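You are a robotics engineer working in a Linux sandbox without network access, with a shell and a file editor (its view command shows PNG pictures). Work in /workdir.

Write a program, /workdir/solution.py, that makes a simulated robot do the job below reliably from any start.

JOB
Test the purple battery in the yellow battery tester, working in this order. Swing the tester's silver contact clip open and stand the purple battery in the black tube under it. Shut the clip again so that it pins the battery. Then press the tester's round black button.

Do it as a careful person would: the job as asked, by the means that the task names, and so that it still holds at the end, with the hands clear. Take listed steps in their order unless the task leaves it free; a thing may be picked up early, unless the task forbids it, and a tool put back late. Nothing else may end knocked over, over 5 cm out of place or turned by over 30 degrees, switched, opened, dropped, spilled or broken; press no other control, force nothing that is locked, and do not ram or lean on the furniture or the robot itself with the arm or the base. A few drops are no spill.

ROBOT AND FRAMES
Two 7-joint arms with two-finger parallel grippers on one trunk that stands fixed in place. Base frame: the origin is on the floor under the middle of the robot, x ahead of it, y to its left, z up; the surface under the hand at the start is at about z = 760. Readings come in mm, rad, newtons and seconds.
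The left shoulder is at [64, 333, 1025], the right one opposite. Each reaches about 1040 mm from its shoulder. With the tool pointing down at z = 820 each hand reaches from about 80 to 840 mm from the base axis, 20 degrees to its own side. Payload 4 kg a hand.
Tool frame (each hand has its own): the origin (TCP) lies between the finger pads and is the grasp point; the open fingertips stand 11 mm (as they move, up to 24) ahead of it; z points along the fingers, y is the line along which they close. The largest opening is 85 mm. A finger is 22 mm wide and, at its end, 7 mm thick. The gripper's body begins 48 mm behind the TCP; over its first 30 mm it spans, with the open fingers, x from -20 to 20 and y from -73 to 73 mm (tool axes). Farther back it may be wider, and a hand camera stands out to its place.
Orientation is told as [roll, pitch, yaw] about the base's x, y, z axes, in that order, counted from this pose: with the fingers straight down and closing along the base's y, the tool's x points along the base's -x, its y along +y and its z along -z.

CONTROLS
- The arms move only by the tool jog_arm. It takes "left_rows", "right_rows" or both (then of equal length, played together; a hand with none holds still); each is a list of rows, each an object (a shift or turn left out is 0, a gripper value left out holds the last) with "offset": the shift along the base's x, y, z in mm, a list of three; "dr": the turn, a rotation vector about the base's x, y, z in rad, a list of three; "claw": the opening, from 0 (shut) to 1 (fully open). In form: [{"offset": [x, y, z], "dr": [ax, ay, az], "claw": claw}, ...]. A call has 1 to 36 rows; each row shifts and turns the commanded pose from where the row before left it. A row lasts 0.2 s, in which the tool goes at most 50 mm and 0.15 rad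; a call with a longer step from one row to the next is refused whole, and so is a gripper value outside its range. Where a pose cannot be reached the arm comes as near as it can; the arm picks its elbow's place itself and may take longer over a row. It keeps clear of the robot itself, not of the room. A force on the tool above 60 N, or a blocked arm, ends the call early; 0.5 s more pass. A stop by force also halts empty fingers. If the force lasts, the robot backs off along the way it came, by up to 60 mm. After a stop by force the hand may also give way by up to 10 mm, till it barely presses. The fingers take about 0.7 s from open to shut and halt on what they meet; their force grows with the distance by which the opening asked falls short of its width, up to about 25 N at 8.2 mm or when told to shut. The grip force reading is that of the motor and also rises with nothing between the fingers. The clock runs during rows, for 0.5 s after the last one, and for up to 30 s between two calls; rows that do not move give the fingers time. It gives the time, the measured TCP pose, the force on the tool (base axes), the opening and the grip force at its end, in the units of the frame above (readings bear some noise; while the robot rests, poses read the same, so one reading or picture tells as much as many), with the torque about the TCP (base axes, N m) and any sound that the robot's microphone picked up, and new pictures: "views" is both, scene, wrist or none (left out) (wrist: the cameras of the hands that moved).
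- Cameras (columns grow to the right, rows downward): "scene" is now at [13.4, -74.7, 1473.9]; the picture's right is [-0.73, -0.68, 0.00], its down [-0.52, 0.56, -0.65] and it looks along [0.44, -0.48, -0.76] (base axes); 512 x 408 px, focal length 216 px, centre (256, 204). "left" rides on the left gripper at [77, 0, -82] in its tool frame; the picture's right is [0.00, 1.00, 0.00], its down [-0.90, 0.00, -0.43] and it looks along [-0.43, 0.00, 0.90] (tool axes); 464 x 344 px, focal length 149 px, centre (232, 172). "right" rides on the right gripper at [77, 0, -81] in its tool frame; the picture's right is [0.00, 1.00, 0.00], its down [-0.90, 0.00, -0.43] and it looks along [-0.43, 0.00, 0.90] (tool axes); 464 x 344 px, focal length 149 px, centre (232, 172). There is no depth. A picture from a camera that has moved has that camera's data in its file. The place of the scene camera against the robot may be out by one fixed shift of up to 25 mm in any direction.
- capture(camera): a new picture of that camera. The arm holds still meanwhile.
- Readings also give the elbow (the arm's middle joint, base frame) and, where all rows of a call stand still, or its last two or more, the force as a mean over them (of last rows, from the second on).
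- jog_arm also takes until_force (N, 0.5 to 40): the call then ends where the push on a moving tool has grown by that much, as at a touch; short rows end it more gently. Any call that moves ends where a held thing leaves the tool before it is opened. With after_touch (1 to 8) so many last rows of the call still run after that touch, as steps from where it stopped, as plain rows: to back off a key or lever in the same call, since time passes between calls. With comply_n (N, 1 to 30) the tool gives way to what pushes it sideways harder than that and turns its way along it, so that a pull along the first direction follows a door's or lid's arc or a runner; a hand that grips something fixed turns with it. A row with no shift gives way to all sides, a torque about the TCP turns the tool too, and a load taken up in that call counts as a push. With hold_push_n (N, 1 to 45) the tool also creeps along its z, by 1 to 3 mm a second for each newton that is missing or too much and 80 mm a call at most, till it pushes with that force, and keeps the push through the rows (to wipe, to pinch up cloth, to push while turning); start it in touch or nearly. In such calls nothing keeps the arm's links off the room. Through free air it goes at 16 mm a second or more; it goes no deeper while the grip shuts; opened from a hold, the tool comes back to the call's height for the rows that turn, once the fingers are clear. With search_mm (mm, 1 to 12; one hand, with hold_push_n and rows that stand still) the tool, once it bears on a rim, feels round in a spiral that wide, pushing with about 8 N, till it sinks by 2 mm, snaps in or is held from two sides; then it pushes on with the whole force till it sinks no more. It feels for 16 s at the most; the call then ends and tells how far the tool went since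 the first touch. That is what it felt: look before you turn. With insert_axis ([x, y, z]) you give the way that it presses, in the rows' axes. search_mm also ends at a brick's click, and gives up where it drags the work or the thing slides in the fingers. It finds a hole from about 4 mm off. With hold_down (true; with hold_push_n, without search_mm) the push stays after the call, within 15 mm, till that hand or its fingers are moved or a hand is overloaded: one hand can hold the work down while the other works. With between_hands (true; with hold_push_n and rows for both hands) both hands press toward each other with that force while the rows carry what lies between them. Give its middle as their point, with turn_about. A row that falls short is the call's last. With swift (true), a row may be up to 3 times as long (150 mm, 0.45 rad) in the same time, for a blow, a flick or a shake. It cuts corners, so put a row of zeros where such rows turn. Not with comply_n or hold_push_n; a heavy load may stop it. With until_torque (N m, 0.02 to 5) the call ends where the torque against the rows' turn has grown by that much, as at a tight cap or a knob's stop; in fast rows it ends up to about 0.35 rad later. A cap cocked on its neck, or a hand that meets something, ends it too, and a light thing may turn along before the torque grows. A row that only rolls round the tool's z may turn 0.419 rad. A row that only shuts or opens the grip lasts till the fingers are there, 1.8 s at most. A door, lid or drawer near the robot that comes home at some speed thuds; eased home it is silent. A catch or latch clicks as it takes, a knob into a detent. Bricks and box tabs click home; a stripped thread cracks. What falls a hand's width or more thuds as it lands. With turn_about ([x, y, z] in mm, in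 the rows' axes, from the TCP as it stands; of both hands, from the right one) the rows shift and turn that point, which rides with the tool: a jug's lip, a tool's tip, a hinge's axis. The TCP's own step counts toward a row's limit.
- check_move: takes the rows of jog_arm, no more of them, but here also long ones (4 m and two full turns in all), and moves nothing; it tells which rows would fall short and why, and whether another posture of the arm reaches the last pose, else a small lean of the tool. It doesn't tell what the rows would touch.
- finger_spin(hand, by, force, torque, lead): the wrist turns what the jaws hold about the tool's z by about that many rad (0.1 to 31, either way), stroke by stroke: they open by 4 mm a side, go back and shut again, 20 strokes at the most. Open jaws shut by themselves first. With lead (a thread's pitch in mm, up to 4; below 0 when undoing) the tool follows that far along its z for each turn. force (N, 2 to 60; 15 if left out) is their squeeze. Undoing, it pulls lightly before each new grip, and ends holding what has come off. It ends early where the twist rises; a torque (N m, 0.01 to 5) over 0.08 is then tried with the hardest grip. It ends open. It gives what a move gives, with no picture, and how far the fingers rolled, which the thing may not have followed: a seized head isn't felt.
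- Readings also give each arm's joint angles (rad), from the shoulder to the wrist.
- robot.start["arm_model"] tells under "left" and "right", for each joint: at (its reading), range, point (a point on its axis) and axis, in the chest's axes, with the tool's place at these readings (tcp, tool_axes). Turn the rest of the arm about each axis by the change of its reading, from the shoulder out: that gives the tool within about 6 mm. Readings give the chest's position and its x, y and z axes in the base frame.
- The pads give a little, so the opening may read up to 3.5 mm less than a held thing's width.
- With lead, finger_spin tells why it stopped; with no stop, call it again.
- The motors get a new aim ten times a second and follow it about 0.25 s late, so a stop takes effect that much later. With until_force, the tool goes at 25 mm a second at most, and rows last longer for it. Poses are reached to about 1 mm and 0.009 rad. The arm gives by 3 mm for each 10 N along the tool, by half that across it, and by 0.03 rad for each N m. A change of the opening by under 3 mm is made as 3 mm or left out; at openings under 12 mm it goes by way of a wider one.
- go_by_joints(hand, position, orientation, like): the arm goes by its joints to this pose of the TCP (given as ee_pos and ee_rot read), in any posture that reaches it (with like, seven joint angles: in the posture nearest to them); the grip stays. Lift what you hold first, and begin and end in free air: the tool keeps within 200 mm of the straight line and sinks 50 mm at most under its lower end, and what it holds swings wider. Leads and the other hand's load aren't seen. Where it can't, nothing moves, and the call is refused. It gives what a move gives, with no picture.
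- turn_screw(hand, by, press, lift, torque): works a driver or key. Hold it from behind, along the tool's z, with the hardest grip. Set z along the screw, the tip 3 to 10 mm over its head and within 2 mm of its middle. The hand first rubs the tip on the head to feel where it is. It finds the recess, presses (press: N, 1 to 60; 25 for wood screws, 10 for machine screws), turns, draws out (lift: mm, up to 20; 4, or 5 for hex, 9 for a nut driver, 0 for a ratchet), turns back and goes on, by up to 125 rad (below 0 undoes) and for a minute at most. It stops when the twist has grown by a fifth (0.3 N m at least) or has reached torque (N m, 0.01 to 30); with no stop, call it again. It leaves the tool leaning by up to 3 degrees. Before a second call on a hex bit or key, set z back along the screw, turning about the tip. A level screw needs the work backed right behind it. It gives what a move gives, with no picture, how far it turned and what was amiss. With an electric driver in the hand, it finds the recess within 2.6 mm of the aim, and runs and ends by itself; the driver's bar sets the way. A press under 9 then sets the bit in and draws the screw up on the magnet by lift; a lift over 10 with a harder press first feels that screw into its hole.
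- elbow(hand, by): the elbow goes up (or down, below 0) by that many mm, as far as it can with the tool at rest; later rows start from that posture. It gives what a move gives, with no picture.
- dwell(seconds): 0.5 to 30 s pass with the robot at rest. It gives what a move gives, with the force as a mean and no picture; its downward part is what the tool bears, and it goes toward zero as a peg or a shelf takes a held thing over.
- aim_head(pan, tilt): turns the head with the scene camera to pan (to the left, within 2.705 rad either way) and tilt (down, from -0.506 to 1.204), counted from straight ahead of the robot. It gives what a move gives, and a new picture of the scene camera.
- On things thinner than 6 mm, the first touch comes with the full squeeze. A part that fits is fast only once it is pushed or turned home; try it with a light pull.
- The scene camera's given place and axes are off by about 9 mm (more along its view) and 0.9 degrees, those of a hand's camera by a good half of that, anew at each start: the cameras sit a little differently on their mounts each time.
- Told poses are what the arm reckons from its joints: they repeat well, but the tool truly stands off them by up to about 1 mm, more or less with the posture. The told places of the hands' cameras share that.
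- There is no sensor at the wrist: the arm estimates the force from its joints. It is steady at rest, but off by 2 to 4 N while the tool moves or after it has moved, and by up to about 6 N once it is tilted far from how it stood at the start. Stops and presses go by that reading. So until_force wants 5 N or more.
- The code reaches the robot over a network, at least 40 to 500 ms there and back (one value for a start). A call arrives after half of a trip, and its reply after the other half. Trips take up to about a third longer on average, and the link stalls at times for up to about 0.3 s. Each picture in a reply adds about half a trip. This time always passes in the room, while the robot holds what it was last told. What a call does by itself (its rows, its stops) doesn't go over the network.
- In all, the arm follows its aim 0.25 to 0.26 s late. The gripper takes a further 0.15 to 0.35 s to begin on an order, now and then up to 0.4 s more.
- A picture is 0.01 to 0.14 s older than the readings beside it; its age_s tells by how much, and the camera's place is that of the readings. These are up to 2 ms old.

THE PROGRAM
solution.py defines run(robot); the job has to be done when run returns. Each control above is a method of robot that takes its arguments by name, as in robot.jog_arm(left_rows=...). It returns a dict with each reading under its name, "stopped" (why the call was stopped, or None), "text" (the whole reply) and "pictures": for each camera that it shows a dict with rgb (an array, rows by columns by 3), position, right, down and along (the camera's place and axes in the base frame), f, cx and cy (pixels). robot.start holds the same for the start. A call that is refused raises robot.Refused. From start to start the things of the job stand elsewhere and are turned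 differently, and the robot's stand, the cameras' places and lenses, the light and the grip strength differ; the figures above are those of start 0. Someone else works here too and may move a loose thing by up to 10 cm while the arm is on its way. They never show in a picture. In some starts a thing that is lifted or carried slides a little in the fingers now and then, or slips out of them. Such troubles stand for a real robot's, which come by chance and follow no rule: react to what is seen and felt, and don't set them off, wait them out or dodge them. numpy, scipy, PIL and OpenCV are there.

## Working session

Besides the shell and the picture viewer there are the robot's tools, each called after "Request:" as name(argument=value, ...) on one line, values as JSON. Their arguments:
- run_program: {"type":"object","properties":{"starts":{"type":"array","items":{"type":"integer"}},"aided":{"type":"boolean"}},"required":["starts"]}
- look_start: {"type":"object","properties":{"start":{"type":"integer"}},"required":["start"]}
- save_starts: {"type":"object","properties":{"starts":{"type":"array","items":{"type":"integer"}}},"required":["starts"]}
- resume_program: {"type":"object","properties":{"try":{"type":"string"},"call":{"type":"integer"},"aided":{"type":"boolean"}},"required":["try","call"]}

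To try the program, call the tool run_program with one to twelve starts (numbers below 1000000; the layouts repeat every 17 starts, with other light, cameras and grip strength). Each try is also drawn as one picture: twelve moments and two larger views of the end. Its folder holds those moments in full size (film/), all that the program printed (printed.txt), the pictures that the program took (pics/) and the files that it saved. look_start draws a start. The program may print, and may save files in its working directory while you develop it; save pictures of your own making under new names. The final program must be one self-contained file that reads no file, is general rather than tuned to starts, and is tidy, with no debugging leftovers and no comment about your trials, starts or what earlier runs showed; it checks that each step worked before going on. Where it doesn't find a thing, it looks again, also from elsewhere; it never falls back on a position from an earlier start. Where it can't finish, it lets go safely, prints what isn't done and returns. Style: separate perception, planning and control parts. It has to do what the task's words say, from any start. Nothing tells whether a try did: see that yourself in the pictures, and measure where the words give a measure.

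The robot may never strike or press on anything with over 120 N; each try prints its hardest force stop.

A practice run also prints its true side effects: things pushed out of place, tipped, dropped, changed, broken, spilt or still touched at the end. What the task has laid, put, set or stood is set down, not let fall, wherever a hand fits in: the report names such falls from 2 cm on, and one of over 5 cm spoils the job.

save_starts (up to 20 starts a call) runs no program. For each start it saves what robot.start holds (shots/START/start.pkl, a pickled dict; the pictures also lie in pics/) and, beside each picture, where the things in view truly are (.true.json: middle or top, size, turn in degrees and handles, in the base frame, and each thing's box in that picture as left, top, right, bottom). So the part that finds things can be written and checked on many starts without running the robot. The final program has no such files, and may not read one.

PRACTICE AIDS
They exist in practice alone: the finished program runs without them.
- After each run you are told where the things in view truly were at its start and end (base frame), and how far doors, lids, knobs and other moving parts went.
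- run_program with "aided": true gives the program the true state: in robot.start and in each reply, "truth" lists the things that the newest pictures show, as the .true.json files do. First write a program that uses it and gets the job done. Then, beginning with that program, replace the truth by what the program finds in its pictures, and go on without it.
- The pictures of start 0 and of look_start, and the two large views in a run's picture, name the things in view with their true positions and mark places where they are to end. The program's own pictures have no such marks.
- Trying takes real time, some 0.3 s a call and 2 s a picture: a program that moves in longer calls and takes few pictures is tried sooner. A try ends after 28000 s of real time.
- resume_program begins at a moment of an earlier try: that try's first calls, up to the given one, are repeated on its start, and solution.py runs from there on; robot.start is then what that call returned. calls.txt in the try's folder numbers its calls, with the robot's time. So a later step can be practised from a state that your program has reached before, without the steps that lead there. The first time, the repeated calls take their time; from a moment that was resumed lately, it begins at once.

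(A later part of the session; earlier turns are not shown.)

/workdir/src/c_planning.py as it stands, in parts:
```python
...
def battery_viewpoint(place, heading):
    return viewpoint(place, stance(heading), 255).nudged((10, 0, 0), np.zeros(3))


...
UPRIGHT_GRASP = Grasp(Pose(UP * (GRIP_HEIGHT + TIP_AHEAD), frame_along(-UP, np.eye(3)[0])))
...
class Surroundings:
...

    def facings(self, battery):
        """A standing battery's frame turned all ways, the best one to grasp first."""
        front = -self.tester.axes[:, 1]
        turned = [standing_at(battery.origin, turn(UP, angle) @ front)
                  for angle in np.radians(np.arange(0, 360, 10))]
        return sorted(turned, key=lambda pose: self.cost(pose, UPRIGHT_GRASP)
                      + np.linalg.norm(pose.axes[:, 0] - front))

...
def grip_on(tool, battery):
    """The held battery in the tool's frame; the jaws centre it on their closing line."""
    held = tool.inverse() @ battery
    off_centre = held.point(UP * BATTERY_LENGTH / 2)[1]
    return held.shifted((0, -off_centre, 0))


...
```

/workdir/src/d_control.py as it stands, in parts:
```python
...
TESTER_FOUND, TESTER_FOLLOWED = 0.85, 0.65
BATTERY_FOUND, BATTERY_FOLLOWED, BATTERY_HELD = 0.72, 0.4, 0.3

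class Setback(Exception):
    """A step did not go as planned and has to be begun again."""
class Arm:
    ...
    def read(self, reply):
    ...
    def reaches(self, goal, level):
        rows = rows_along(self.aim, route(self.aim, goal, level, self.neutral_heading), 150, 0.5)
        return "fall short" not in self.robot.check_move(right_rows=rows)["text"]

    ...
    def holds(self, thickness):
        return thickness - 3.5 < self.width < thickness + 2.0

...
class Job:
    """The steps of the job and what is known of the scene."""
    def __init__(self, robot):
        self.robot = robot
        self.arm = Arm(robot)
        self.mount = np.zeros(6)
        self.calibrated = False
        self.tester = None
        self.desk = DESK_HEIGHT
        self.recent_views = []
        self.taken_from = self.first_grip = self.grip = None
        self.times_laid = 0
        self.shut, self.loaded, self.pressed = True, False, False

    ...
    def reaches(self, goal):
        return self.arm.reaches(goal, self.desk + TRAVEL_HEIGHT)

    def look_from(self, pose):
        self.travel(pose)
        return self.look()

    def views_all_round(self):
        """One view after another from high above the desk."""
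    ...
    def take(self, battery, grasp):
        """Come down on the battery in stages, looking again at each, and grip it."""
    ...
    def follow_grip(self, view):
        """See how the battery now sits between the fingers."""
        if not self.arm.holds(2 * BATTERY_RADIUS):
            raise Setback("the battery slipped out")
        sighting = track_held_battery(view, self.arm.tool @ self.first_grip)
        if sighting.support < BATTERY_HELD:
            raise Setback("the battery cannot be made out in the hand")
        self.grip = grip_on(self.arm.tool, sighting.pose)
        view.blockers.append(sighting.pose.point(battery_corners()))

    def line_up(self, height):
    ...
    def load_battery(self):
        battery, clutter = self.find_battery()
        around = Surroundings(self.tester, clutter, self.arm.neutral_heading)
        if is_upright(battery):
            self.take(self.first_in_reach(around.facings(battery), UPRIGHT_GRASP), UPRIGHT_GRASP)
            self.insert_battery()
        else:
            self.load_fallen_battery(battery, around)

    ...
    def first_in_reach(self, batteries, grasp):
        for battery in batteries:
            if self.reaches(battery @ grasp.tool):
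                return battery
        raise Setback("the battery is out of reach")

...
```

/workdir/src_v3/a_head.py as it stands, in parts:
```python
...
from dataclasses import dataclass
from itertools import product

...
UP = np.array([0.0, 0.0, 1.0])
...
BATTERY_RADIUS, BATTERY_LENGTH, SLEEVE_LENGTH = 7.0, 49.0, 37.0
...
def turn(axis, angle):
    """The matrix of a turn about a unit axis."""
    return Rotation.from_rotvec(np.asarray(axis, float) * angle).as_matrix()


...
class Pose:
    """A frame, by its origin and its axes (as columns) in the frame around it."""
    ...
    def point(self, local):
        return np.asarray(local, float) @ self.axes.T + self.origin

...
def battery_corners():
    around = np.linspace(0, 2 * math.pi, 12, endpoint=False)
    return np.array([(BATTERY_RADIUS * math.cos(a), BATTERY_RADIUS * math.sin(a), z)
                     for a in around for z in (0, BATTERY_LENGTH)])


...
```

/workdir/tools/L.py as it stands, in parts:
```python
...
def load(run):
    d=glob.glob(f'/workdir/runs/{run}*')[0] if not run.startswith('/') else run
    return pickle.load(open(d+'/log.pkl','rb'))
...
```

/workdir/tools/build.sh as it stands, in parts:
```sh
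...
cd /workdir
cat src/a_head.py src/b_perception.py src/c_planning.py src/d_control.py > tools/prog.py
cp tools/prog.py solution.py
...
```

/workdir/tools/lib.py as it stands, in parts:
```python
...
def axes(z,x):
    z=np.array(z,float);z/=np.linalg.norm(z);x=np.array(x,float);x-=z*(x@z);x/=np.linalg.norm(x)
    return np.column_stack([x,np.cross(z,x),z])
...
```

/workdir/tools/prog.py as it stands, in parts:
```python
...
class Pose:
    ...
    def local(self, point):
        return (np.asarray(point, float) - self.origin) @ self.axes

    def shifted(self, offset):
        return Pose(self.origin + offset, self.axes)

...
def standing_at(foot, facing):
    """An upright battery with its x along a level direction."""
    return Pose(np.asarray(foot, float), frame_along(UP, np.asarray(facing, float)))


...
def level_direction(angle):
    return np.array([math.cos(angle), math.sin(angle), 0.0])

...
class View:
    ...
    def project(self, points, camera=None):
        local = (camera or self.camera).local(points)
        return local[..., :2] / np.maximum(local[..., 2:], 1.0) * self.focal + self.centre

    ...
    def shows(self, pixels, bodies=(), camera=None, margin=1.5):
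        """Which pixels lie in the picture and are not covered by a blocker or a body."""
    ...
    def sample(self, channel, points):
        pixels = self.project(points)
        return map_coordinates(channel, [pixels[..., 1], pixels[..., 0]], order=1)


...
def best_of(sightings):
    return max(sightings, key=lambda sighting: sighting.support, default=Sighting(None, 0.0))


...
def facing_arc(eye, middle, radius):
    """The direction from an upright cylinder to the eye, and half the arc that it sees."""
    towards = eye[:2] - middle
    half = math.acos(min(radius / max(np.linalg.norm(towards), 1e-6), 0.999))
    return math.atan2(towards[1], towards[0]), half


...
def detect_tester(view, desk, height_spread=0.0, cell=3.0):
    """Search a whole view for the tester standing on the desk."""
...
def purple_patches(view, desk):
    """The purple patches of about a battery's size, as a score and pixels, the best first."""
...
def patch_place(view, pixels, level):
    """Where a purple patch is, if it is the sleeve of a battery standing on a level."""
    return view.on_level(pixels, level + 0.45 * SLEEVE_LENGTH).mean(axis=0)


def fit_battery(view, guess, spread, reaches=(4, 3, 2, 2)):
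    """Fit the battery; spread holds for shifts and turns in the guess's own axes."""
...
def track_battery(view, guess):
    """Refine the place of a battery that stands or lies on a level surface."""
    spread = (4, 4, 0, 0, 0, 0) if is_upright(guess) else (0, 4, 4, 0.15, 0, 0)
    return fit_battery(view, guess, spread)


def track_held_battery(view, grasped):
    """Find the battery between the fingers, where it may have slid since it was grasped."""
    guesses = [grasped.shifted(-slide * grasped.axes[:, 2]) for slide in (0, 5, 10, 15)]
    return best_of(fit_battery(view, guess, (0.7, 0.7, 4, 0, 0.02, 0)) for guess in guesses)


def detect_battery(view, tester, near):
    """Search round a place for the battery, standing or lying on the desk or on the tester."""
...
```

```bash
cd /workdir && python - <<'EOF'
def sub(path, old, new):
    s = open(path).read()
    assert s.count(old) == 1, (path, old[:50], s.count(old))
    open(path, 'w').write(s.replace(old, new))

sub('src/d_control.py', '''        """See how the battery now sits between the fingers."""
        if not self.arm.holds(2 * BATTERY_RADIUS):
            raise Setback("the battery slipped out")
        sighting = track_held_battery(view, self.arm.tool @ self.first_grip)
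        if sighting.support < BATTERY_HELD:
            raise Setback("the battery cannot be made out in the hand")
        self.grip = grip_on(self.arm.tool, sighting.pose)
        view.blockers.append(sighting.pose.point(battery_corners()))
''', '''        """Feel that the battery is still held and, if it shows well, see how it now sits."""
        if not self.arm.holds(2 * BATTERY_RADIUS):
            raise Setback("the battery slipped out")
        sighting = track_held_battery(view, self.arm.tool @ self.first_grip)
        if sighting.support > BATTERY_FOLLOWED:
            self.grip = grip_on(self.arm.tool, sighting.pose)
        view.blockers.append((self.arm.tool @ self.grip).point(battery_corners()))
''')
sub('src/d_control.py', 'BATTERY_FOUND, BATTERY_FOLLOWED, BATTERY_HELD = 0.72, 0.4, 0.3', 'BATTERY_FOUND, BATTERY_FOLLOWED = 0.72, 0.38')

sub('src/c_planning.py', '''    def facings(self, battery):
        """A standing battery's frame turned all ways, the best one to grasp first."""
        front = -self.tester.axes[:, 1]
''', '''    def facings(self, battery, aside):
        """A standing battery's frame turned all ways, the best one to grasp first.

        Where there is a choice, it faces like the tester's front, turned aside by an angle.
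        """
        front = turn(UP, aside) @ -self.tester.axes[:, 1]
''')
sub('src/d_control.py', '''            self.take(self.first_in_reach(around.facings(battery), UPRIGHT_GRASP), UPRIGHT_GRASP)
''', '''            facings = around.facings(battery, next(self.grasp_sides))
            self.take(self.first_in_reach(facings, UPRIGHT_GRASP), UPRIGHT_GRASP)
''')
sub('src/d_control.py', '''        self.times_laid = 0
        self.shut,''', '''        self.grasp_sides = cycle((0.0, 0.9, -0.9))
        self.times_laid = 0
        self.shut,''')
sub('src/a_head.py', 'from itertools import product', 'from itertools import cycle, product')
EOF
cat > tools/f_sweep.py <<'EOF'


def run(robot):
    j=Job(robot)
    try:
        for k,view in enumerate(j.views_all_round()):
            s=detect_tester(view,j.desk,10)
            print(k,'tool',j.arm.tool.origin.round(),'j',j.arm.joints.round(1),'tester %.2f'%s.support,s.pose.origin.round(),[(round(float(sc),1),patch_place(view,px,760).round()[:2].tolist()) for sc,px in purple_patches(view,760)][:4])
        for place in ((767,-279,777),(799,-247,777)):
            for swing in (0,2.0,-0.9):
                pose=battery_viewpoint(np.array(place,float),math.pi/4+swing)
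                if not j.reaches(pose): print('no reach',swing); continue
                v=j.look_from(pose); T=Pose(np.array([400,-550,760.]),turn(UP,-math.pi/4))
                print('navy',swing,[(round(float(sc),2),patch_place(v,px,760).round()[:2].tolist()) for sc,px in purple_patches(v,760)][:4],detect_battery(v,T,np.array(place,float)).support)
            break
    finally: pickle.dump((_LOG,_CALLS),open('log.pkl','wb'))
EOF
tools/build.sh dev tools/f_sweep.py
```

```text
(no output)
```

Request:
run_program(starts=[2049,13,6,2046])

```text
start 2049: the program ran to its end; ended at 54 s after 25 calls; force stops 0; side effects: none; picture: runs/020_start2049/film.png
truly, at the start (base frame, mm): rechargeable battery middle [474.0, -424.0, 785.0], turned -87.0 degrees; tester well top [515.0, -582.0, 790.0], turned -45.0 degrees; rechargeable battery middle [344.0, -626.0, 785.0], turned -45.0 degrees
truly, at the end (base frame, mm): rechargeable battery middle [474.0, -424.0, 785.0], turned -87.0 degrees; tester well top [515.0, -582.0, 790.0], turned -45.0 degrees; rechargeable battery middle [767.0, -279.0, 785.0], turned -45.0 degrees; rechargeable battery middle [799.0, -247.0, 785.0], turned -45.0 degrees; blunt pencil middle [654.0, -443.0, 764.0], turned -135.0 degrees; blunt pencil middle [667.0, -456.0, 764.0], turned -135.0 degrees; blunt pencil middle [680.0, -469.0, 764.0], turned -135.0 degrees; blunt pencil middle [692.0, -481.0, 764.0], turned -135.0 degrees; shavings drawer middle [830.0, -476.0, 776.0], slid to 0.0 (shut 0.0, open 50.0); electric pencil sharpener middle [849.0, -495.0, 810.0], turned -135.0 degrees; battery charger middle [997.0, -275.0, 797.0], turned -135.0 degrees; left contact clip middle [1034.0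, -270.0, 852.0], turned to 100.0 degrees (shut 0.0, open 100.0); battery tester middle [528.0, -612.0, 799.0], turned -45.0 degrees; stamps drawer middle [1057.0, -516.0, 1099.0], slid to 0.0 (shut 0.0, open 125.0); clips drawer middle [963.0, -610.0, 1099.0], slid to 0.0 (shut 0.0, open 125.0)
truly, parts that move: play button slides from 0 (shut) to 2 (open) mm: -0 at the start, -0 to -0 on the way, -0 at the end; erase button slides from 0 (shut) to 2 (open) mm: -0 at the start, -0 to -0 on the way, -0 at the end; stapler arm turns from 0 (shut) to 9 (open) degrees: -0 at the start, -0 to -0 on the way, -0 at the end; tester contact clip turns from 0 (shut) to 100 (open) degrees: -0 at the start, -0 to -0 on the way, -0 at the end; test button slides from 0 (shut) to 2 (open) mm: -0 at the start, -0 to -0 on the way, -0 at the end; shavings drawer slides from 0 (shut) to 50 (open) mm: 0 at the start, 0 to 0 on the way, 0 at the end; right contact clip turns from 0 (shut) to 100 (open) degrees: 100 at the start, 100 to 100 on the way, 100 at the end; left contact clip turns from 0 (shut) to 100 (open) degrees: 100 at the start, 100 to 100 on the way, 100 at the end
0 tool [ 267. -374. 1071.] j [-1.4 -0.4 -0.7  2.  -0.2  1.5 -2.4] tester 0.28 [ 249. -742.  758.] [(1.2, [471.0, -424.0])]
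1 tool [ 432. -529.  986.] j [-1.1  0.5 -1.   1.6  0.4  1.2 -2.3] tester 1.00 [ 529. -614.  759.] [(3.2, [472.0, -429.0]), (1.6, [604.0, 439.0]), (1.4, [652.0, 418.0]), (0.7, [686.0, 425.0])]
2 tool [ 587. -350.  985.] j [-0.5  0.7 -0.9  1.2  0.6  1.4 -2.4] tester 0.20 [ 691. -475.  759.] []
3 tool [ 671. -126.  986.] j [ 0.1  1.  -0.9  0.6  0.7  1.7 -2.2] tester 0.28 [ 796. -285.  762.] []
4 tool [ 351. -587.  985.] j [-1.6  0.6 -1.3  1.7  0.6  1.3  0.6] tester 0.93 [ 529. -607.  758.] [(4.7, [472.0, -423.0])]
5 tool [ 530. -431.  986.] j [-0.8  0.7 -1.2  1.4  0.7  1.4  0.4] tester 0.69 [ 537. -588.  763.] [(0.9, [477.0, -416.0])]
6 tool [ 646. -226.  986.] j [-0.2  0.9 -1.1  0.9  0.8  1.6  0.5] tester 0.50 [ 536. -591.  759.] [(3.9, [474.0, -418.0])]
navy 0 [(1.26, [869.0, 429.0]), (1.26, [842.0, 429.0]), (0.78, [869.0, 371.0])] 0.0
no reach 2.0
navy -0.9 [] 0.0

start 13: the program ran to its end; ended at 48 s after 23 calls; force stops 0; side effects: none; picture: runs/020_start13/film.png
truly, at the start (base frame, mm): tester contact clip middle [339.0, -623.0, 840.0], turned to -0.0 degrees (shut 0.0, open 100.0); rechargeable battery middle [509.0, -389.0, 785.0], turned -136.0 degrees; tester well top [340.0, -622.0, 790.0], turned -45.0 degrees; test button middle [374.0, -666.0, 791.0], slid to -0.0 (shut 0.0, open 2.0); battery tester middle [352.0, -652.0, 799.0], turned -45.0 degrees; play button middle [478.0, -760.0, 803.0], slid to -0.0 (shut 0.0, open 2.0); erase button middle [451.0, -787.0, 803.0], slid to -0.0 (shut 0.0, open 2.0); fuses drawer middle [705.0, -798.0, 1099.0], slid to 0.0 (shut 0.0, open 125.0); blunt pencil middle [584.0, -443.0, 764.0], turned -135.0 degrees; blunt pencil middle [596.0, -456.0, 764.0], turned -135.0 degrees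; blunt pencil middle [609.0, -469.0, 764.0], turned -135.0 degrees; blunt pencil middle [622.0, -481.0, 764.0], turned -135.0 degrees; coins drawer middle [611.0, -892.0, 1099.0], slid to 0.0 (shut 0.0, open 125.0); answering machine middle [509.0, -763.0, 781.0], turned -135.0 degrees; rechargeable battery middle [169.0, -666.0, 785.0], turned -45.0 degrees; keys drawer middle [799.0, -704.0, 1099.0], slid to 0.0 (shut 0.0, open 125.0)
truly, at the end (base frame, mm): rechargeable battery middle [509.0, -389.0, 785.0], turned -136.0 degrees; rechargeable battery middle [728.0, -247.0, 785.0], turned -45.0 degrees; rechargeable battery middle [697.0, -279.0, 785.0], turned -45.0 degrees; right contact clip middle [921.0, -313.0, 852.0], turned to 100.0 degrees (shut 0.0, open 100.0); left contact clip middle [964.0, -270.0, 852.0], turned to 100.0 degrees (shut 0.0, open 100.0); battery charger middle [926.0, -275.0, 797.0], turned -135.0 degrees; shavings drawer middle [759.0, -476.0, 776.0], slid to 0.0 (shut 0.0, open 50.0); electric pencil sharpener middle [778.0, -495.0, 810.0], turned -135.0 degrees; blunt pencil middle [584.0, -443.0, 764.0], turned -135.0 degrees; blunt pencil middle [596.0, -456.0, 764.0], turned -135.0 degrees; blunt pencil middle [609.0, -469.0, 764.0], turned -135.0 degrees; blunt pencil middle [622.0, -481.0, 764.0], turned -135.0 degrees; battery charger cord middle [1063.0, -406.0, 781.0]; stamps drawer middle [987.0, -516.0, 1099.0], slid to 0.0 (shut 0.0, open 125.0); electric pencil sharpener cord middle [896.0, -608.0, 784.0]; clips drawer middle [893.0, -610.0, 1099.0], slid to 0.0 (shut 0.0, open 125.0)
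truly, parts that move: tester contact clip turns from 0 (shut) to 100 (open) degrees: -0 at the start, -0 to -0 on the way, -0 at the end; test button slides from 0 (shut) to 2 (open) mm: -0 at the start, -0 to -0 on the way, -0 at the end; play button slides from 0 (shut) to 2 (open) mm: -0 at the start, -0 to -0 on the way, -0 at the end; erase button slides from 0 (shut) to 2 (open) mm: -0 at the start, -0 to -0 on the way, -0 at the end; fuses drawer slides from 0 (shut) to 125 (open) mm: 0 at the start, 0 to 0 on the way, 0 at the end; coins drawer slides from 0 (shut) to 125 (open) mm: 0 at the start, 0 to 0 on the way, 0 at the end; keys drawer slides from 0 (shut) to 125 (open) mm: 0 at the start, 0 to 0 on the way, 0 at the end; shavings drawer slides from 0 (shut) to 50 (open) mm: 0 at the start, 0 to 0 on the way, 0 at the end
0 tool [ 405. -535. 1108.] j [-0.1  0.2  0.6  1.4 -0.1  1.5 -2.5] tester 1.00 [ 363. -655.  751.] [(2.6, [513.0, -392.0]), (0.9, [606.0, -423.0]), (0.2, [540.0, -490.0])]
1 tool [ 432. -530.  985.] j [-0.2  0.3  0.4  1.7 -0.1  1.2 -1.7] tester 0.99 [ 360. -647.  756.] [(5.0, [511.0, -386.0]), (0.9, [654.0, 446.0]), (0.3, [616.0, -407.0]), (0.2, [670.0, 369.0])]
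2 tool [ 588. -349.  985.] j [ 0.1  0.6  0.3  1.3 -0.1  1.3 -1.9] tester 0.62 [ 728. -253.  758.] [(0.2, [541.0, -480.0])]
3 tool [ 671. -129.  984.] j [ 0.4  0.9  0.2  0.6 -0.1  1.6 -1.9] tester 0.36 [1001. -257.  757.] [(0.3, [695.0, -264.0])]
4 tool [ 225. -645.  985.] j [-0.5  0.2  0.7  1.9 -0.2  1.1 -1.4] tester 1.00 [ 364. -647.  756.] [(4.9, [518.0, -382.0]), (1.0, [482.0, 379.0]), (0.9, [515.0, 379.0]), (0.6, [437.0, 387.0])]
5 tool [ 350. -588.  985.] j [-0.6  0.2  0.2  1.8 -0.   1.1  1.2] tester 1.00 [ 343. -656.  757.] [(0.3, [489.0, -404.0]), (0.2, [521.0, -496.0])]
6 tool [ 529. -434.  986.] j [-0.2  0.5 -0.   1.5  0.   1.2  1. ] tester 1.00 [ 343. -661.  758.] [(0.2, [530.0, -491.0])]
7 tool [ 645. -225.  985.] j [ 0.1  0.7 -0.1  1.   0.1  1.4  0.9] tester 0.57 [ 354. -650.  760.] [(3.1, [505.0, -395.0]), (0.4, [550.0, -473.0])]
navy 0 [] 0.0
no reach 2.0
navy -0.9 [(0.28, [549.0, -481.0]), (0.17, [699.0, -279.0])] 0.9583333333333334

start 6: the program ran to its end; ended at 50 s after 25 calls; force stops 0; side effects: none; picture: runs/020_start6/film.png
truly, at the start (base frame, mm): tester contact clip middle [506.0, -526.0, 840.0], turned to -0.0 degrees (shut 0.0, open 100.0); rechargeable battery middle [496.0, -314.0, 785.0], turned -76.0 degrees; tester well top [507.0, -525.0, 790.0], turned -45.0 degrees; test button middle [541.0, -569.0, 791.0], slid to -0.0 (shut 0.0, open 2.0); rechargeable battery middle [336.0, -569.0, 785.0], turned -45.0 degrees; battery tester middle [520.0, -555.0, 799.0], turned -45.0 degrees; rechargeable battery middle [767.0, -279.0, 785.0], turned -45.0 degrees; rechargeable battery middle [799.0, -247.0, 785.0], turned -45.0 degrees; play button middle [548.0, -760.0, 803.0], slid to -0.0 (shut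 0.0, open 2.0); erase button middle [521.0, -787.0, 803.0], slid to -0.0 (shut 0.0, open 2.0); stapler arm middle [242.0, -778.0, 801.0], turned to -0.0 degrees (shut 0.0, open 9.0); answering machine middle [580.0, -764.0, 781.0], turned -135.0 degrees; stapler middle [240.0, -778.0, 776.0], turned -25.0 degrees; blunt pencil middle [654.0, -443.0, 764.0], turned -135.0 degrees; blunt pencil middle [667.0, -456.0, 764.0], turned -135.0 degrees
truly, at the end (base frame, mm): rechargeable battery middle [496.0, -314.0, 785.0], turned -76.0 degrees; tester well top [507.0, -525.0, 790.0], turned -45.0 degrees; test button middle [541.0, -569.0, 791.0], slid to -0.0 (shut 0.0, open 2.0); rechargeable battery middle [767.0, -279.0, 785.0], turned -45.0 degrees; rechargeable battery middle [799.0, -247.0, 785.0], turned -45.0 degrees; blunt pencil middle [654.0, -443.0, 764.0], turned -135.0 degrees; blunt pencil middle [667.0, -456.0, 764.0], turned -135.0 degrees; blunt pencil middle [680.0, -469.0, 764.0], turned -135.0 degrees; blunt pencil middle [692.0, -482.0, 764.0], turned -135.0 degrees; shavings drawer middle [830.0, -476.0, 776.0], slid to 0.0 (shut 0.0, open 50.0); electric pencil sharpener middle [849.0, -495.0, 810.0], turned -135.0 degrees; right contact clip middle [992.0, -313.0, 852.0], turned to 100.0 degrees (shut 0.0, open 100.0); battery charger middle [997.0, -276.0, 797.0], turned -135.0 degrees; left contact clip middle [1034.0, -270.0, 852.0], turned to 100.0 degrees (shut 0.0, open 100.0); battery tester middle [520.0, -555.0, 799.0], turned -45.0 degrees; stamps drawer middle [1057.0, -516.0, 1099.0], slid to 0.0 (shut 0.0, open 125.0)
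truly, parts that move: tester contact clip turns from 0 (shut) to 100 (open) degrees: -0 at the start, -0 to -0 on the way, -0 at the end; test button slides from 0 (shut) to 2 (open) mm: -0 at the start, -0 to -0 on the way, -0 at the end; play button slides from 0 (shut) to 2 (open) mm: -0 at the start, -0 to -0 on the way, -0 at the end; erase button slides from 0 (shut) to 2 (open) mm: -0 at the start, -0 to -0 on the way, -0 at the end; stapler arm turns from 0 (shut) to 9 (open) degrees: -0 at the start, -0 to -0 on the way, -0 at the end; shavings drawer slides from 0 (shut) to 50 (open) mm: 0 at the start, 0 to 0 on the way, 0 at the end; right contact clip turns from 0 (shut) to 100 (open) degrees: 100 at the start, 100 to 100 on the way, 100 at the end; left contact clip turns from 0 (shut) to 100 (open) degrees: 100 at the start, 100 to 100 on the way, 100 at the end
0 tool [ 393. -539. 1110.] j [-0.2  0.2  0.5  1.5 -0.1  1.5 -2.5] tester 1.00 [ 521. -559.  762.] [(1.9, [495.0, -314.0]), (0.2, [646.0, -449.0])]
1 tool [ 432. -530.  984.] j [-0.2  0.3  0.4  1.7 -0.1  1.2 -1.7] tester 1.00 [ 521. -560.  770.] [(2.5, [500.0, -311.0])]
2 tool [ 587. -350.  984.] j [ 0.1  0.6  0.2  1.3 -0.1  1.3 -1.9] tester 0.32 [ 533. -541.  758.] [(1.9, [497.0, -320.0]), (0.8, [729.0, 559.0])]
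3 tool [ 672. -128.  985.] j [ 0.2  0.9 -0.5  0.6  0.4  1.6 -2.1] tester 0.55 [ 810. -277.  738.] [(2.8, [503.0, -313.0])]
4 tool [ 350. -586.  986.] j [-1.6  0.5 -1.3  1.8  0.6  1.3  0.6] tester 0.95 [ 521. -550.  772.] []
5 tool [ 530. -431.  985.] j [-0.8  0.7 -1.1  1.4  0.7  1.4  0.5] tester 1.00 [ 519. -552.  768.] []
6 tool [ 646. -225.  986.] j [-0.2  0.9 -1.1  0.9  0.8  1.6  0.5] tester 0.98 [ 513. -564.  762.] [(1.6, [489.0, -313.0])]
navy 0 [(0.75, [498.0, -316.0])] 0.0
no reach 2.0
navy -0.9 [] 0.0

start 2046: the program ran to its end; ended at 47 s after 23 calls; force stops 0; side effects: none; picture: runs/020_start2046/film.png
truly, at the start (base frame, mm): tester contact clip middle [506.0, -526.0, 840.0], turned to -0.0 degrees (shut 0.0, open 100.0); rechargeable battery middle [496.0, -314.0, 785.0], turned -76.0 degrees; tester well top [507.0, -525.0, 790.0], turned -45.0 degrees; test button middle [541.0, -569.0, 791.0], slid to -0.0 (shut 0.0, open 2.0); rechargeable battery middle [336.0, -569.0, 785.0], turned -45.0 degrees; battery tester middle [520.0, -555.0, 799.0], turned -45.0 degrees; play button middle [548.0, -760.0, 803.0], slid to -0.0 (shut 0.0, open 2.0); erase button middle [521.0, -787.0, 803.0], slid to -0.0 (shut 0.0, open 2.0); blunt pencil middle [654.0, -443.0, 764.0], turned -135.0 degrees; blunt pencil middle [667.0, -456.0, 764.0], turned -135.0 degrees; stapler arm middle [242.0, -778.0, 801.0], turned to -0.0 degrees (shut 0.0, open 9.0); blunt pencil middle [680.0, -469.0, 764.0], turned -135.0 degrees
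truly, at the end (base frame, mm): tester contact clip middle [506.0, -526.0, 840.0], turned to -0.0 degrees (shut 0.0, open 100.0); rechargeable battery middle [496.0, -314.0, 785.0], turned -76.0 degrees; tester well top [507.0, -525.0, 790.0], turned -45.0 degrees; test button middle [541.0, -569.0, 791.0], slid to -0.0 (shut 0.0, open 2.0); rechargeable battery middle [767.0, -279.0, 785.0], turned -45.0 degrees; rechargeable battery middle [799.0, -247.0, 785.0], turned -45.0 degrees; blunt pencil middle [654.0, -443.0, 764.0], turned -135.0 degrees; blunt pencil middle [667.0, -456.0, 764.0], turned -135.0 degrees; blunt pencil middle [680.0, -469.0, 764.0], turned -135.0 degrees; blunt pencil middle [692.0, -482.0, 764.0], turned -135.0 degrees; shavings drawer middle [830.0, -476.0, 776.0], slid to 0.0 (shut 0.0, open 50.0); electric pencil sharpener middle [849.0, -495.0, 810.0], turned -135.0 degrees; right contact clip middle [992.0, -313.0, 852.0], turned to 100.0 degrees (shut 0.0, open 100.0); battery charger middle [997.0, -276.0, 797.0], turned -135.0 degrees; left contact clip middle [1034.0, -270.0, 852.0], turned to 100.0 degrees (shut 0.0, open 100.0); battery tester middle [520.0, -555.0, 799.0], turned -45.0 degrees
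truly, parts that move: tester contact clip turns from 0 (shut) to 100 (open) degrees: -0 at the start, -0 to -0 on the way, -0 at the end; test button slides from 0 (shut) to 2 (open) mm: -0 at the start, -0 to -0 on the way, -0 at the end; play button slides from 0 (shut) to 2 (open) mm: -0 at the start, -0 to -0 on the way, -0 at the end; erase button slides from 0 (shut) to 2 (open) mm: -0 at the start, -0 to -0 on the way, -0 at the end; stapler arm turns from 0 (shut) to 9 (open) degrees: -0 at the start, -0 to -0 on the way, -0 at the end; fuses drawer slides from 0 (shut) to 125 (open) mm: 0 at the start, 0 to 0 on the way, 0 at the end; shavings drawer slides from 0 (shut) to 50 (open) mm: 0 at the start, 0 to 0 on the way, 0 at the end; right contact clip turns from 0 (shut) to 100 (open) degrees: 100 at the start, 100 to 100 on the way, 100 at the end
0 tool [ 404. -509. 1110.] j [-0.1  0.2  0.5  1.5 -0.1  1.5 -2.6] tester 1.00 [ 526. -550.  753.] [(1.1, [662.0, -425.0])]
1 tool [ 432. -530.  985.] j [-0.2  0.3  0.4  1.7 -0.1  1.2 -1.7] tester 0.99 [ 517. -550.  760.] [(3.5, [494.0, -305.0]), (0.2, [560.0, 505.0])]
2 tool [ 587. -349.  985.] j [ 0.1  0.6  0.2  1.3 -0.1  1.3 -1.9] tester 0.51 [ 526. -529.  769.] []
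3 tool [ 671. -128.  985.] j [ 0.4  0.9  0.2  0.6 -0.1  1.6 -1.9] tester 0.40 [ 791. -273.  744.] [(4.7, [489.0, -311.0])]
4 tool [ 225. -645.  985.] j [-0.5  0.2  0.7  1.9 -0.1  1.1 -1.4] tester 1.00 [ 529. -545.  757.] [(2.2, [509.0, -291.0]), (0.9, [447.0, 430.0])]
5 tool [ 350. -588.  985.] j [-0.6  0.3  0.2  1.8 -0.   1.1  1.2] tester 0.91 [ 521. -560.  764.] []
6 tool [ 528. -434.  985.] j [-0.2  0.5 -0.   1.5  0.   1.2  1. ] tester 1.00 [ 522. -561.  763.] []
7 tool [ 645. -225.  985.] j [ 0.1  0.7 -0.1  1.   0.1  1.4  0.9] tester 0.50 [ 528. -549.  763.] [(1.7, [499.0, -317.0]), (0.7, [626.0, -471.0])]
navy 0 [(2.66, [489.0, -307.0]), (0.34, [818.0, 462.0])] 0.0
no reach 2.0
navy -0.9 [] 0.0
```

```bash
cd /workdir && export OMP_NUM_THREADS=1 OPENBLAS_NUM_THREADS=1 && cat > tools/t11.py <<'EOF'
import sys,json;sys.path.insert(0,'/workdir/tools')
from L import *
def stats(v,pose):
    eye=pose.local(v.camera.origin); front,half=facing_arc(eye,(0,0),7)
    P=np.array([(*(7*level_direction(front+a))[:2],z) for a in np.linspace(-.6,.6,5) for z in np.linspace(8,30,6)])
    rgb=np.array([v.sample(v.rgb[:,:,j],pose.point(P)) for j in range(3)]).T
    return np.median(rgb,0)
out=[]
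for d in sorted(glob.glob('/workdir/runs/020*')):
    L,C=load(d); off=-70 if d.endswith('13') else 0
    for i,e in enumerate(L):
        v=view(e)
        for p in ((767+off,-279,760),(799+off,-247,760)):
            G=standing_at(p,(1,0,0))
            if v.camera.local(G.origin)[2]<50 or not v.shows(v.project(G.point(battery_corners()))).all(): continue
            f=best_of(fit_battery(v,G.shifted(np.array([a,b,0.])),(4,4,0,0,0,0)) for a in (-6,0,6) for b in (-6,0,6))
            if f.support>0.7: out.append(('navy',d[-9:],i,np.linalg.norm(v.camera.origin-G.origin),stats(v,f.pose)))
for d in sorted(sum((glob.glob(f'/workdir/runs/{a}*') for a in ('011','012','013','018')),[])):
    L,C=load(d)
    fb=[e for e in L if 'follow_battery' in e['tag']]
    if not fb: continue
    G=standing_at((*fb[-1]['tool'][0][:2],fb[-1]['desk']),(1,0,0))
    for i,e in enumerate(L):
        if 'find_battery' in e['tag'] and 'views_all' not in e['tag']:
            v=view(e); f=track_battery(v,G)
            if f.support>0.6: out.append(('true',d[-9:],i,np.linalg.norm(v.camera.origin-G.origin),stats(v,f.pose)))
for k,d,i,dist,(r,g,b) in out: print(k,d,i,int(dist),np.round([r,g,b]),'r-g %.2f b-g %.2f ratio %.2f'%((r-g)/(max(r,b)+25),(b-g)/(max(r,b)+25),(r-g)/(b-g)))
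EOF
python tools/t11.py; python - <<'EOF'
import sys;sys.path.insert(0,'/workdir/tools')
from L import *
for r in ('020_start6','020_start2049'):
    L,C=load(r)
    for i,c in enumerate(C):
        print(i,c['tag'][-40:],np.round(c['right_ee_pos']),np.round(c['right_ee_rot'],2),np.round(c['right_joint angles'],1),np.round(c['right_elbow']),c.get('stopped'),len(c.get('rows',[])))
EOF
```

```text
navy 0_start13 1 538 [ 93.  82. 111.] r-g 0.08 b-g 0.22 ratio 0.39
navy 0_start13 1 576 [145. 124. 140.] r-g 0.12 b-g 0.09 ratio 1.33
navy 0_start13 2 366 [ 90.  82. 121.] r-g 0.05 b-g 0.26 ratio 0.20
navy 0_start13 3 316 [102.  82. 113.] r-g 0.15 b-g 0.23 ratio 0.64
navy 0_start13 7 331 [68. 57. 93.] r-g 0.09 b-g 0.30 ratio 0.30
navy 0_start13 9 251 [102.  81. 110.] r-g 0.16 b-g 0.21 ratio 0.75
navy start2046 1 583 [70. 58. 69.] r-g 0.12 b-g 0.12 ratio 1.06
navy start2046 3 332 [61. 60. 95.] r-g 0.00 b-g 0.29 ratio 0.01
navy start2046 7 343 [58. 59. 94.] r-g -0.01 b-g 0.30 ratio -0.03
navy start2046 8 274 [55. 50. 78.] r-g 0.05 b-g 0.27 ratio 0.18
navy start2046 9 273 [56. 57. 95.] r-g -0.01 b-g 0.32 ratio -0.02
navy start2049 0 704 [ 97.  85. 114.] r-g 0.08 b-g 0.21 ratio 0.39
navy start2049 3 332 [100. 105. 168.] r-g -0.02 b-g 0.32 ratio -0.07
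navy start2049 6 343 [ 93. 105. 163.] r-g -0.06 b-g 0.31 ratio -0.20
navy start2049 7 274 [112.  94. 109.] r-g 0.13 b-g 0.11 ratio 1.23
navy start2049 8 275 [ 91.  93. 142.] r-g -0.01 b-g 0.29 ratio -0.03
navy 20_start6 1 582 [77. 74. 99.] r-g 0.02 b-g 0.21 ratio 0.11
navy 20_start6 3 331 [ 61.  69. 122.] r-g -0.06 b-g 0.36 ratio -0.16
navy 20_start6 6 343 [ 52.  59. 106.] r-g -0.05 b-g 0.36 ratio -0.15
navy 20_start6 7 274 [76. 67. 91.] r-g 0.08 b-g 0.20 ratio 0.38
navy 20_start6 8 273 [ 52.  62. 113.] r-g -0.07 b-g 0.37 ratio -0.19
true 11_start1 12 269 [140.  84. 148.] r-g 0.32 b-g 0.37 ratio 0.87
true 11_start2 12 259 [101.  54. 110.] r-g 0.34 b-g 0.42 ratio 0.83
true 11_start3 12 264 [102.  56. 125.] r-g 0.31 b-g 0.46 ratio 0.67
true 11_start4 12 269 [127.  63. 135.] r-g 0.40 b-g 0.45 ratio 0.88
true 11_start6 12 253 [117.  74. 141.] r-g 0.26 b-g 0.41 ratio 0.64
true 11_start7 12 259 [152.  71. 137.] r-g 0.46 b-g 0.38 ratio 1.22
true 2_start10 12 275 [195. 132. 182.] r-g 0.28 b-g 0.22 ratio 1.27
true 2_start11 12 270 [117.  60. 134.] r-g 0.36 b-g 0.46 ratio 0.77
true 2_start12 12 262 [81. 30. 65.] r-g 0.48 b-g 0.33 ratio 1.46
true 2_start13 12 271 [100.  45.  96.] r-g 0.44 b-g 0.40 ratio 1.10
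true 2_start14 12 266 [210. 110. 218.] r-g 0.41 b-g 0.45 ratio 0.93
true 2_start15 12 264 [102.  50. 104.] r-g 0.41 b-g 0.42 ratio 0.96
true 2_start16 12 265 [113.  72. 113.] r-g 0.30 b-g 0.30 ratio 1.01
true 12_start8 12 263 [126.  64. 119.] r-g 0.41 b-g 0.36 ratio 1.12
true _start100 12 277 [119.  59. 125.] r-g 0.40 b-g 0.44 ratio 0.90
true _start101 12 264 [141.  81. 144.] r-g 0.36 b-g 0.37 ratio 0.97
true _start102 12 263 [150.  70. 146.] r-g 0.46 b-g 0.43 ratio 1.06
true _start103 12 264 [117.  64. 141.] r-g 0.32 b-g 0.46 ratio 0.69
true _start104 12 267 [115.  59. 136.] r-g 0.34 b-g 0.48 ratio 0.72
true _start105 12 273 [69. 32. 58.] r-g 0.39 b-g 0.28 ratio 1.43
true _start106 12 262 [113.  64. 158.] r-g 0.27 b-g 0.52 ratio 0.52
true _start106 18 272 [122.  65. 168.] r-g 0.30 b-g 0.54 ratio 0.55
true _start107 12 266 [103.  69.  95.] r-g 0.27 b-g 0.20 ratio 1.33
true _start107 16 267 [104.  72.  97.] r-g 0.25 b-g 0.20 ratio 1.27
true _start107 20 268 [115.  79. 108.] r-g 0.26 b-g 0.21 ratio 1.23
true _start107 24 268 [104.  72.  94.] r-g 0.25 b-g 0.17 ratio 1.45
true _start107 28 267 [102.  67.  93.] r-g 0.28 b-g 0.21 ratio 1.33
true _start107 32 267 [118.  80. 109.] r-g 0.27 b-g 0.20 ratio 1.31
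true _start107 36 267 [114.  74. 104.] r-g 0.29 b-g 0.22 ratio 1.32
true _start108 12 269 [69. 30. 71.] r-g 0.40 b-g 0.43 ratio 0.94
true _start109 17 285 [115.  53. 127.] r-g 0.41 b-g 0.49 ratio 0.84
true _start110 12 279 [131.  66. 134.] r-g 0.41 b-g 0.43 ratio 0.96
true _start111 12 265 [76. 36. 82.] r-g 0.38 b-g 0.43 ratio 0.89
true _start112 12 271 [169. 110. 155.] r-g 0.31 b-g 0.23 ratio 1.33
true _start113 12 260 [101.  50. 103.] r-g 0.40 b-g 0.41 ratio 0.97
true _start114 17 276 [84. 42. 96.] r-g 0.35 b-g 0.44 ratio 0.78
true _start115 12 270 [109.  55. 130.] r-g 0.35 b-g 0.48 ratio 0.73
true _start116 12 279 [100.  50.  64.] r-g 0.40 b-g 0.11 ratio 3.60
true _start117 12 280 [119.  61. 125.] r-g 0.39 b-g 0.43 ratio 0.91
true _start118 12 275 [110.  75. 129.] r-g 0.23 b-g 0.35 ratio 0.65
true _start119 12 268 [119.  62. 146.] r-g 0.33 b-g 0.49 ratio 0.68
0 __init__/__init__ [ 393. -539. 1110.] [0. 0. 0.] [-0.2  0.2  0.5  1.5 -0.1  1.5 -2.5] [ 143. -350. 1437.] None 0
1 s_all_round/look_from/travel/travel/move [ 432. -530.  984.] [0.   0.   0.79] [-0.2  0.3  0.4  1.7 -0.1  1.2 -1.7] [ 195. -368. 1421.] None 7
2 s_all_round/look_from/travel/travel/move [ 587. -350.  984.] [0.   0.01 1.13] [ 0.1  0.6  0.2  1.3 -0.1  1.3 -1.9] [ 288. -315. 1378.] None 6
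3 s_all_round/look_from/travel/travel/move [ 672. -128.  985.] [-0.01  0.    1.48] [ 0.2  0.9 -0.5  0.6  0.4  1.6 -2.1] [ 392. -274. 1277.] None 6
4 s_all_round/look_from/travel/travel/move [ 300. -558. 1004.] [ 0.   -0.01 -0.44] [-1.7  1.  -2.   1.9  0.9  1.7  2.3] [  14. -679. 1255.] None 0
5 s_all_round/look_from/travel/travel/move [ 242. -626. 1005.] [ 0.   -0.01  0.25] [-1.7  1.3 -2.2  1.8  1.   2.   3.1] [ -21. -720. 1161.] None 44
6 s_all_round/look_from/travel/travel/move [ 242. -626. 1004.] [-0.   -0.01  0.25] [-1.7  1.3 -2.2  1.8  1.   2.   3.1] [ -21. -720. 1162.] None 2
7 s_all_round/look_from/travel/travel/move [ 242. -624. 1013.] [-0.01 -0.    0.25] [-1.7  1.2 -2.2  1.8  1.   2.1  3.1] [ -18. -717. 1171.] None 26
8 s_all_round/look_from/travel/travel/move [ 350. -586.  986.] [ 0.01  0.   -2.7 ] [-1.6  0.5 -1.3  1.8  0.6  1.3  0.6] [  51. -544. 1387.] None 23
9 s_all_round/look_from/travel/travel/move [ 530. -431.  985.] [-0.01 -0.   -2.36] [-0.8  0.7 -1.1  1.4  0.7  1.4  0.5] [ 240. -538. 1344.] None 6
10 s_all_round/look_from/travel/travel/move [ 646. -225.  986.] [ 0. -0. -2.] [-0.2  0.9 -1.1  0.9  0.8  1.6  0.5] [ 388. -404. 1278.] None 6
11 look_from/travel/travel/move [ 739. -309.  925.] [0.   0.   0.78] [-0.1  1.1 -0.4  0.5  0.4  1.6 -2.5] [ 429. -359. 1225.] None 31
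12 look_from/travel/travel/move [ 728. -282.  954.] [ 0.    0.   -1.14] [-0.1  1.1 -0.9  0.5  0.8  1.7  1.7] [ 431. -377. 1218.] None 0
13 look_from/travel/travel/move [ 726. -276.  925.] [ 0.    0.   -0.11] [-0.1  1.1 -1.   0.6  0.9  1.7  2.7] [ 435. -393. 1204.] None 46
0 __init__/__init__ [ 267. -374. 1071.] [0. 0. 0.] [-1.4 -0.4 -0.7  2.  -0.2  1.5 -2.4] [  22. -181. 1417.] None 0
1 s_all_round/look_from/travel/travel/move [ 432. -529.  986.] [-0.    0.    0.78] [-1.1  0.5 -1.   1.6  0.4  1.2 -2.3] [ 135. -509. 1398.] None 7
2 s_all_round/look_from/travel/travel/move [ 587. -350.  985.] [0.01 0.01 1.13] [-0.5  0.7 -0.9  1.2  0.6  1.4 -2.4] [ 303. -467. 1340.] None 6
3 s_all_round/look_from/travel/travel/move [ 671. -126.  986.] [-0.01 -0.01  1.49] [ 0.1  1.  -0.9  0.6  0.7  1.7 -2.2] [ 409. -303. 1258.] None 6
4 s_all_round/look_from/travel/travel/move [ 301. -559. 1006.] [ 0.    0.   -0.43] [-1.7  1.  -2.   1.9  0.9  1.7  2.3] [  15. -678. 1257.] None 0
5 s_all_round/look_from/travel/travel/move [ 243. -626. 1005.] [0.   0.   0.26] [-1.7  1.2 -2.2  1.8  1.   2.1  3.1] [ -17. -720. 1165.] None 44
6 s_all_round/look_from/travel/travel/move [ 243. -626. 1004.] [-0.    0.    0.25] [-1.7  1.2 -2.2  1.8  1.   2.   3.1] [ -17. -719. 1165.] None 2
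7 s_all_round/look_from/travel/travel/move [ 243. -623. 1013.] [-0.    0.    0.25] [-1.7  1.2 -2.2  1.8  1.   2.1  3.1] [ -16. -717. 1172.] None 26
8 s_all_round/look_from/travel/travel/move [ 351. -587.  985.] [ 0.    0.   -2.71] [-1.6  0.6 -1.3  1.7  0.6  1.3  0.6] [  53. -546. 1386.] None 23
9 s_all_round/look_from/travel/travel/move [ 530. -431.  986.] [ 0.   -0.   -2.35] [-0.8  0.7 -1.2  1.4  0.7  1.4  0.4] [ 240. -539. 1342.] None 6
10 s_all_round/look_from/travel/travel/move [ 646. -226.  986.] [-0.    0.01 -2.01] [-0.2  0.9 -1.1  0.9  0.8  1.6  0.5] [ 388. -407. 1278.] None 6
11 look_from/travel/travel/move [ 738. -309.  926.] [ 0.   -0.01  0.79] [-0.1  1.1 -0.5  0.5  0.4  1.6 -2.5] [ 428. -363. 1227.] None 31
12 look_from/travel/travel/move [ 729. -281.  955.] [-0.    0.   -1.14] [-0.1  1.1 -0.9  0.5  0.8  1.7  1.7] [ 433. -374. 1215.] None 0
13 look_from/travel/travel/move [ 726. -275.  926.] [ 0.    0.   -0.12] [-0.1  1.1 -1.   0.6  0.9  1.7  2.7] [ 437. -391. 1203.] None 46
```

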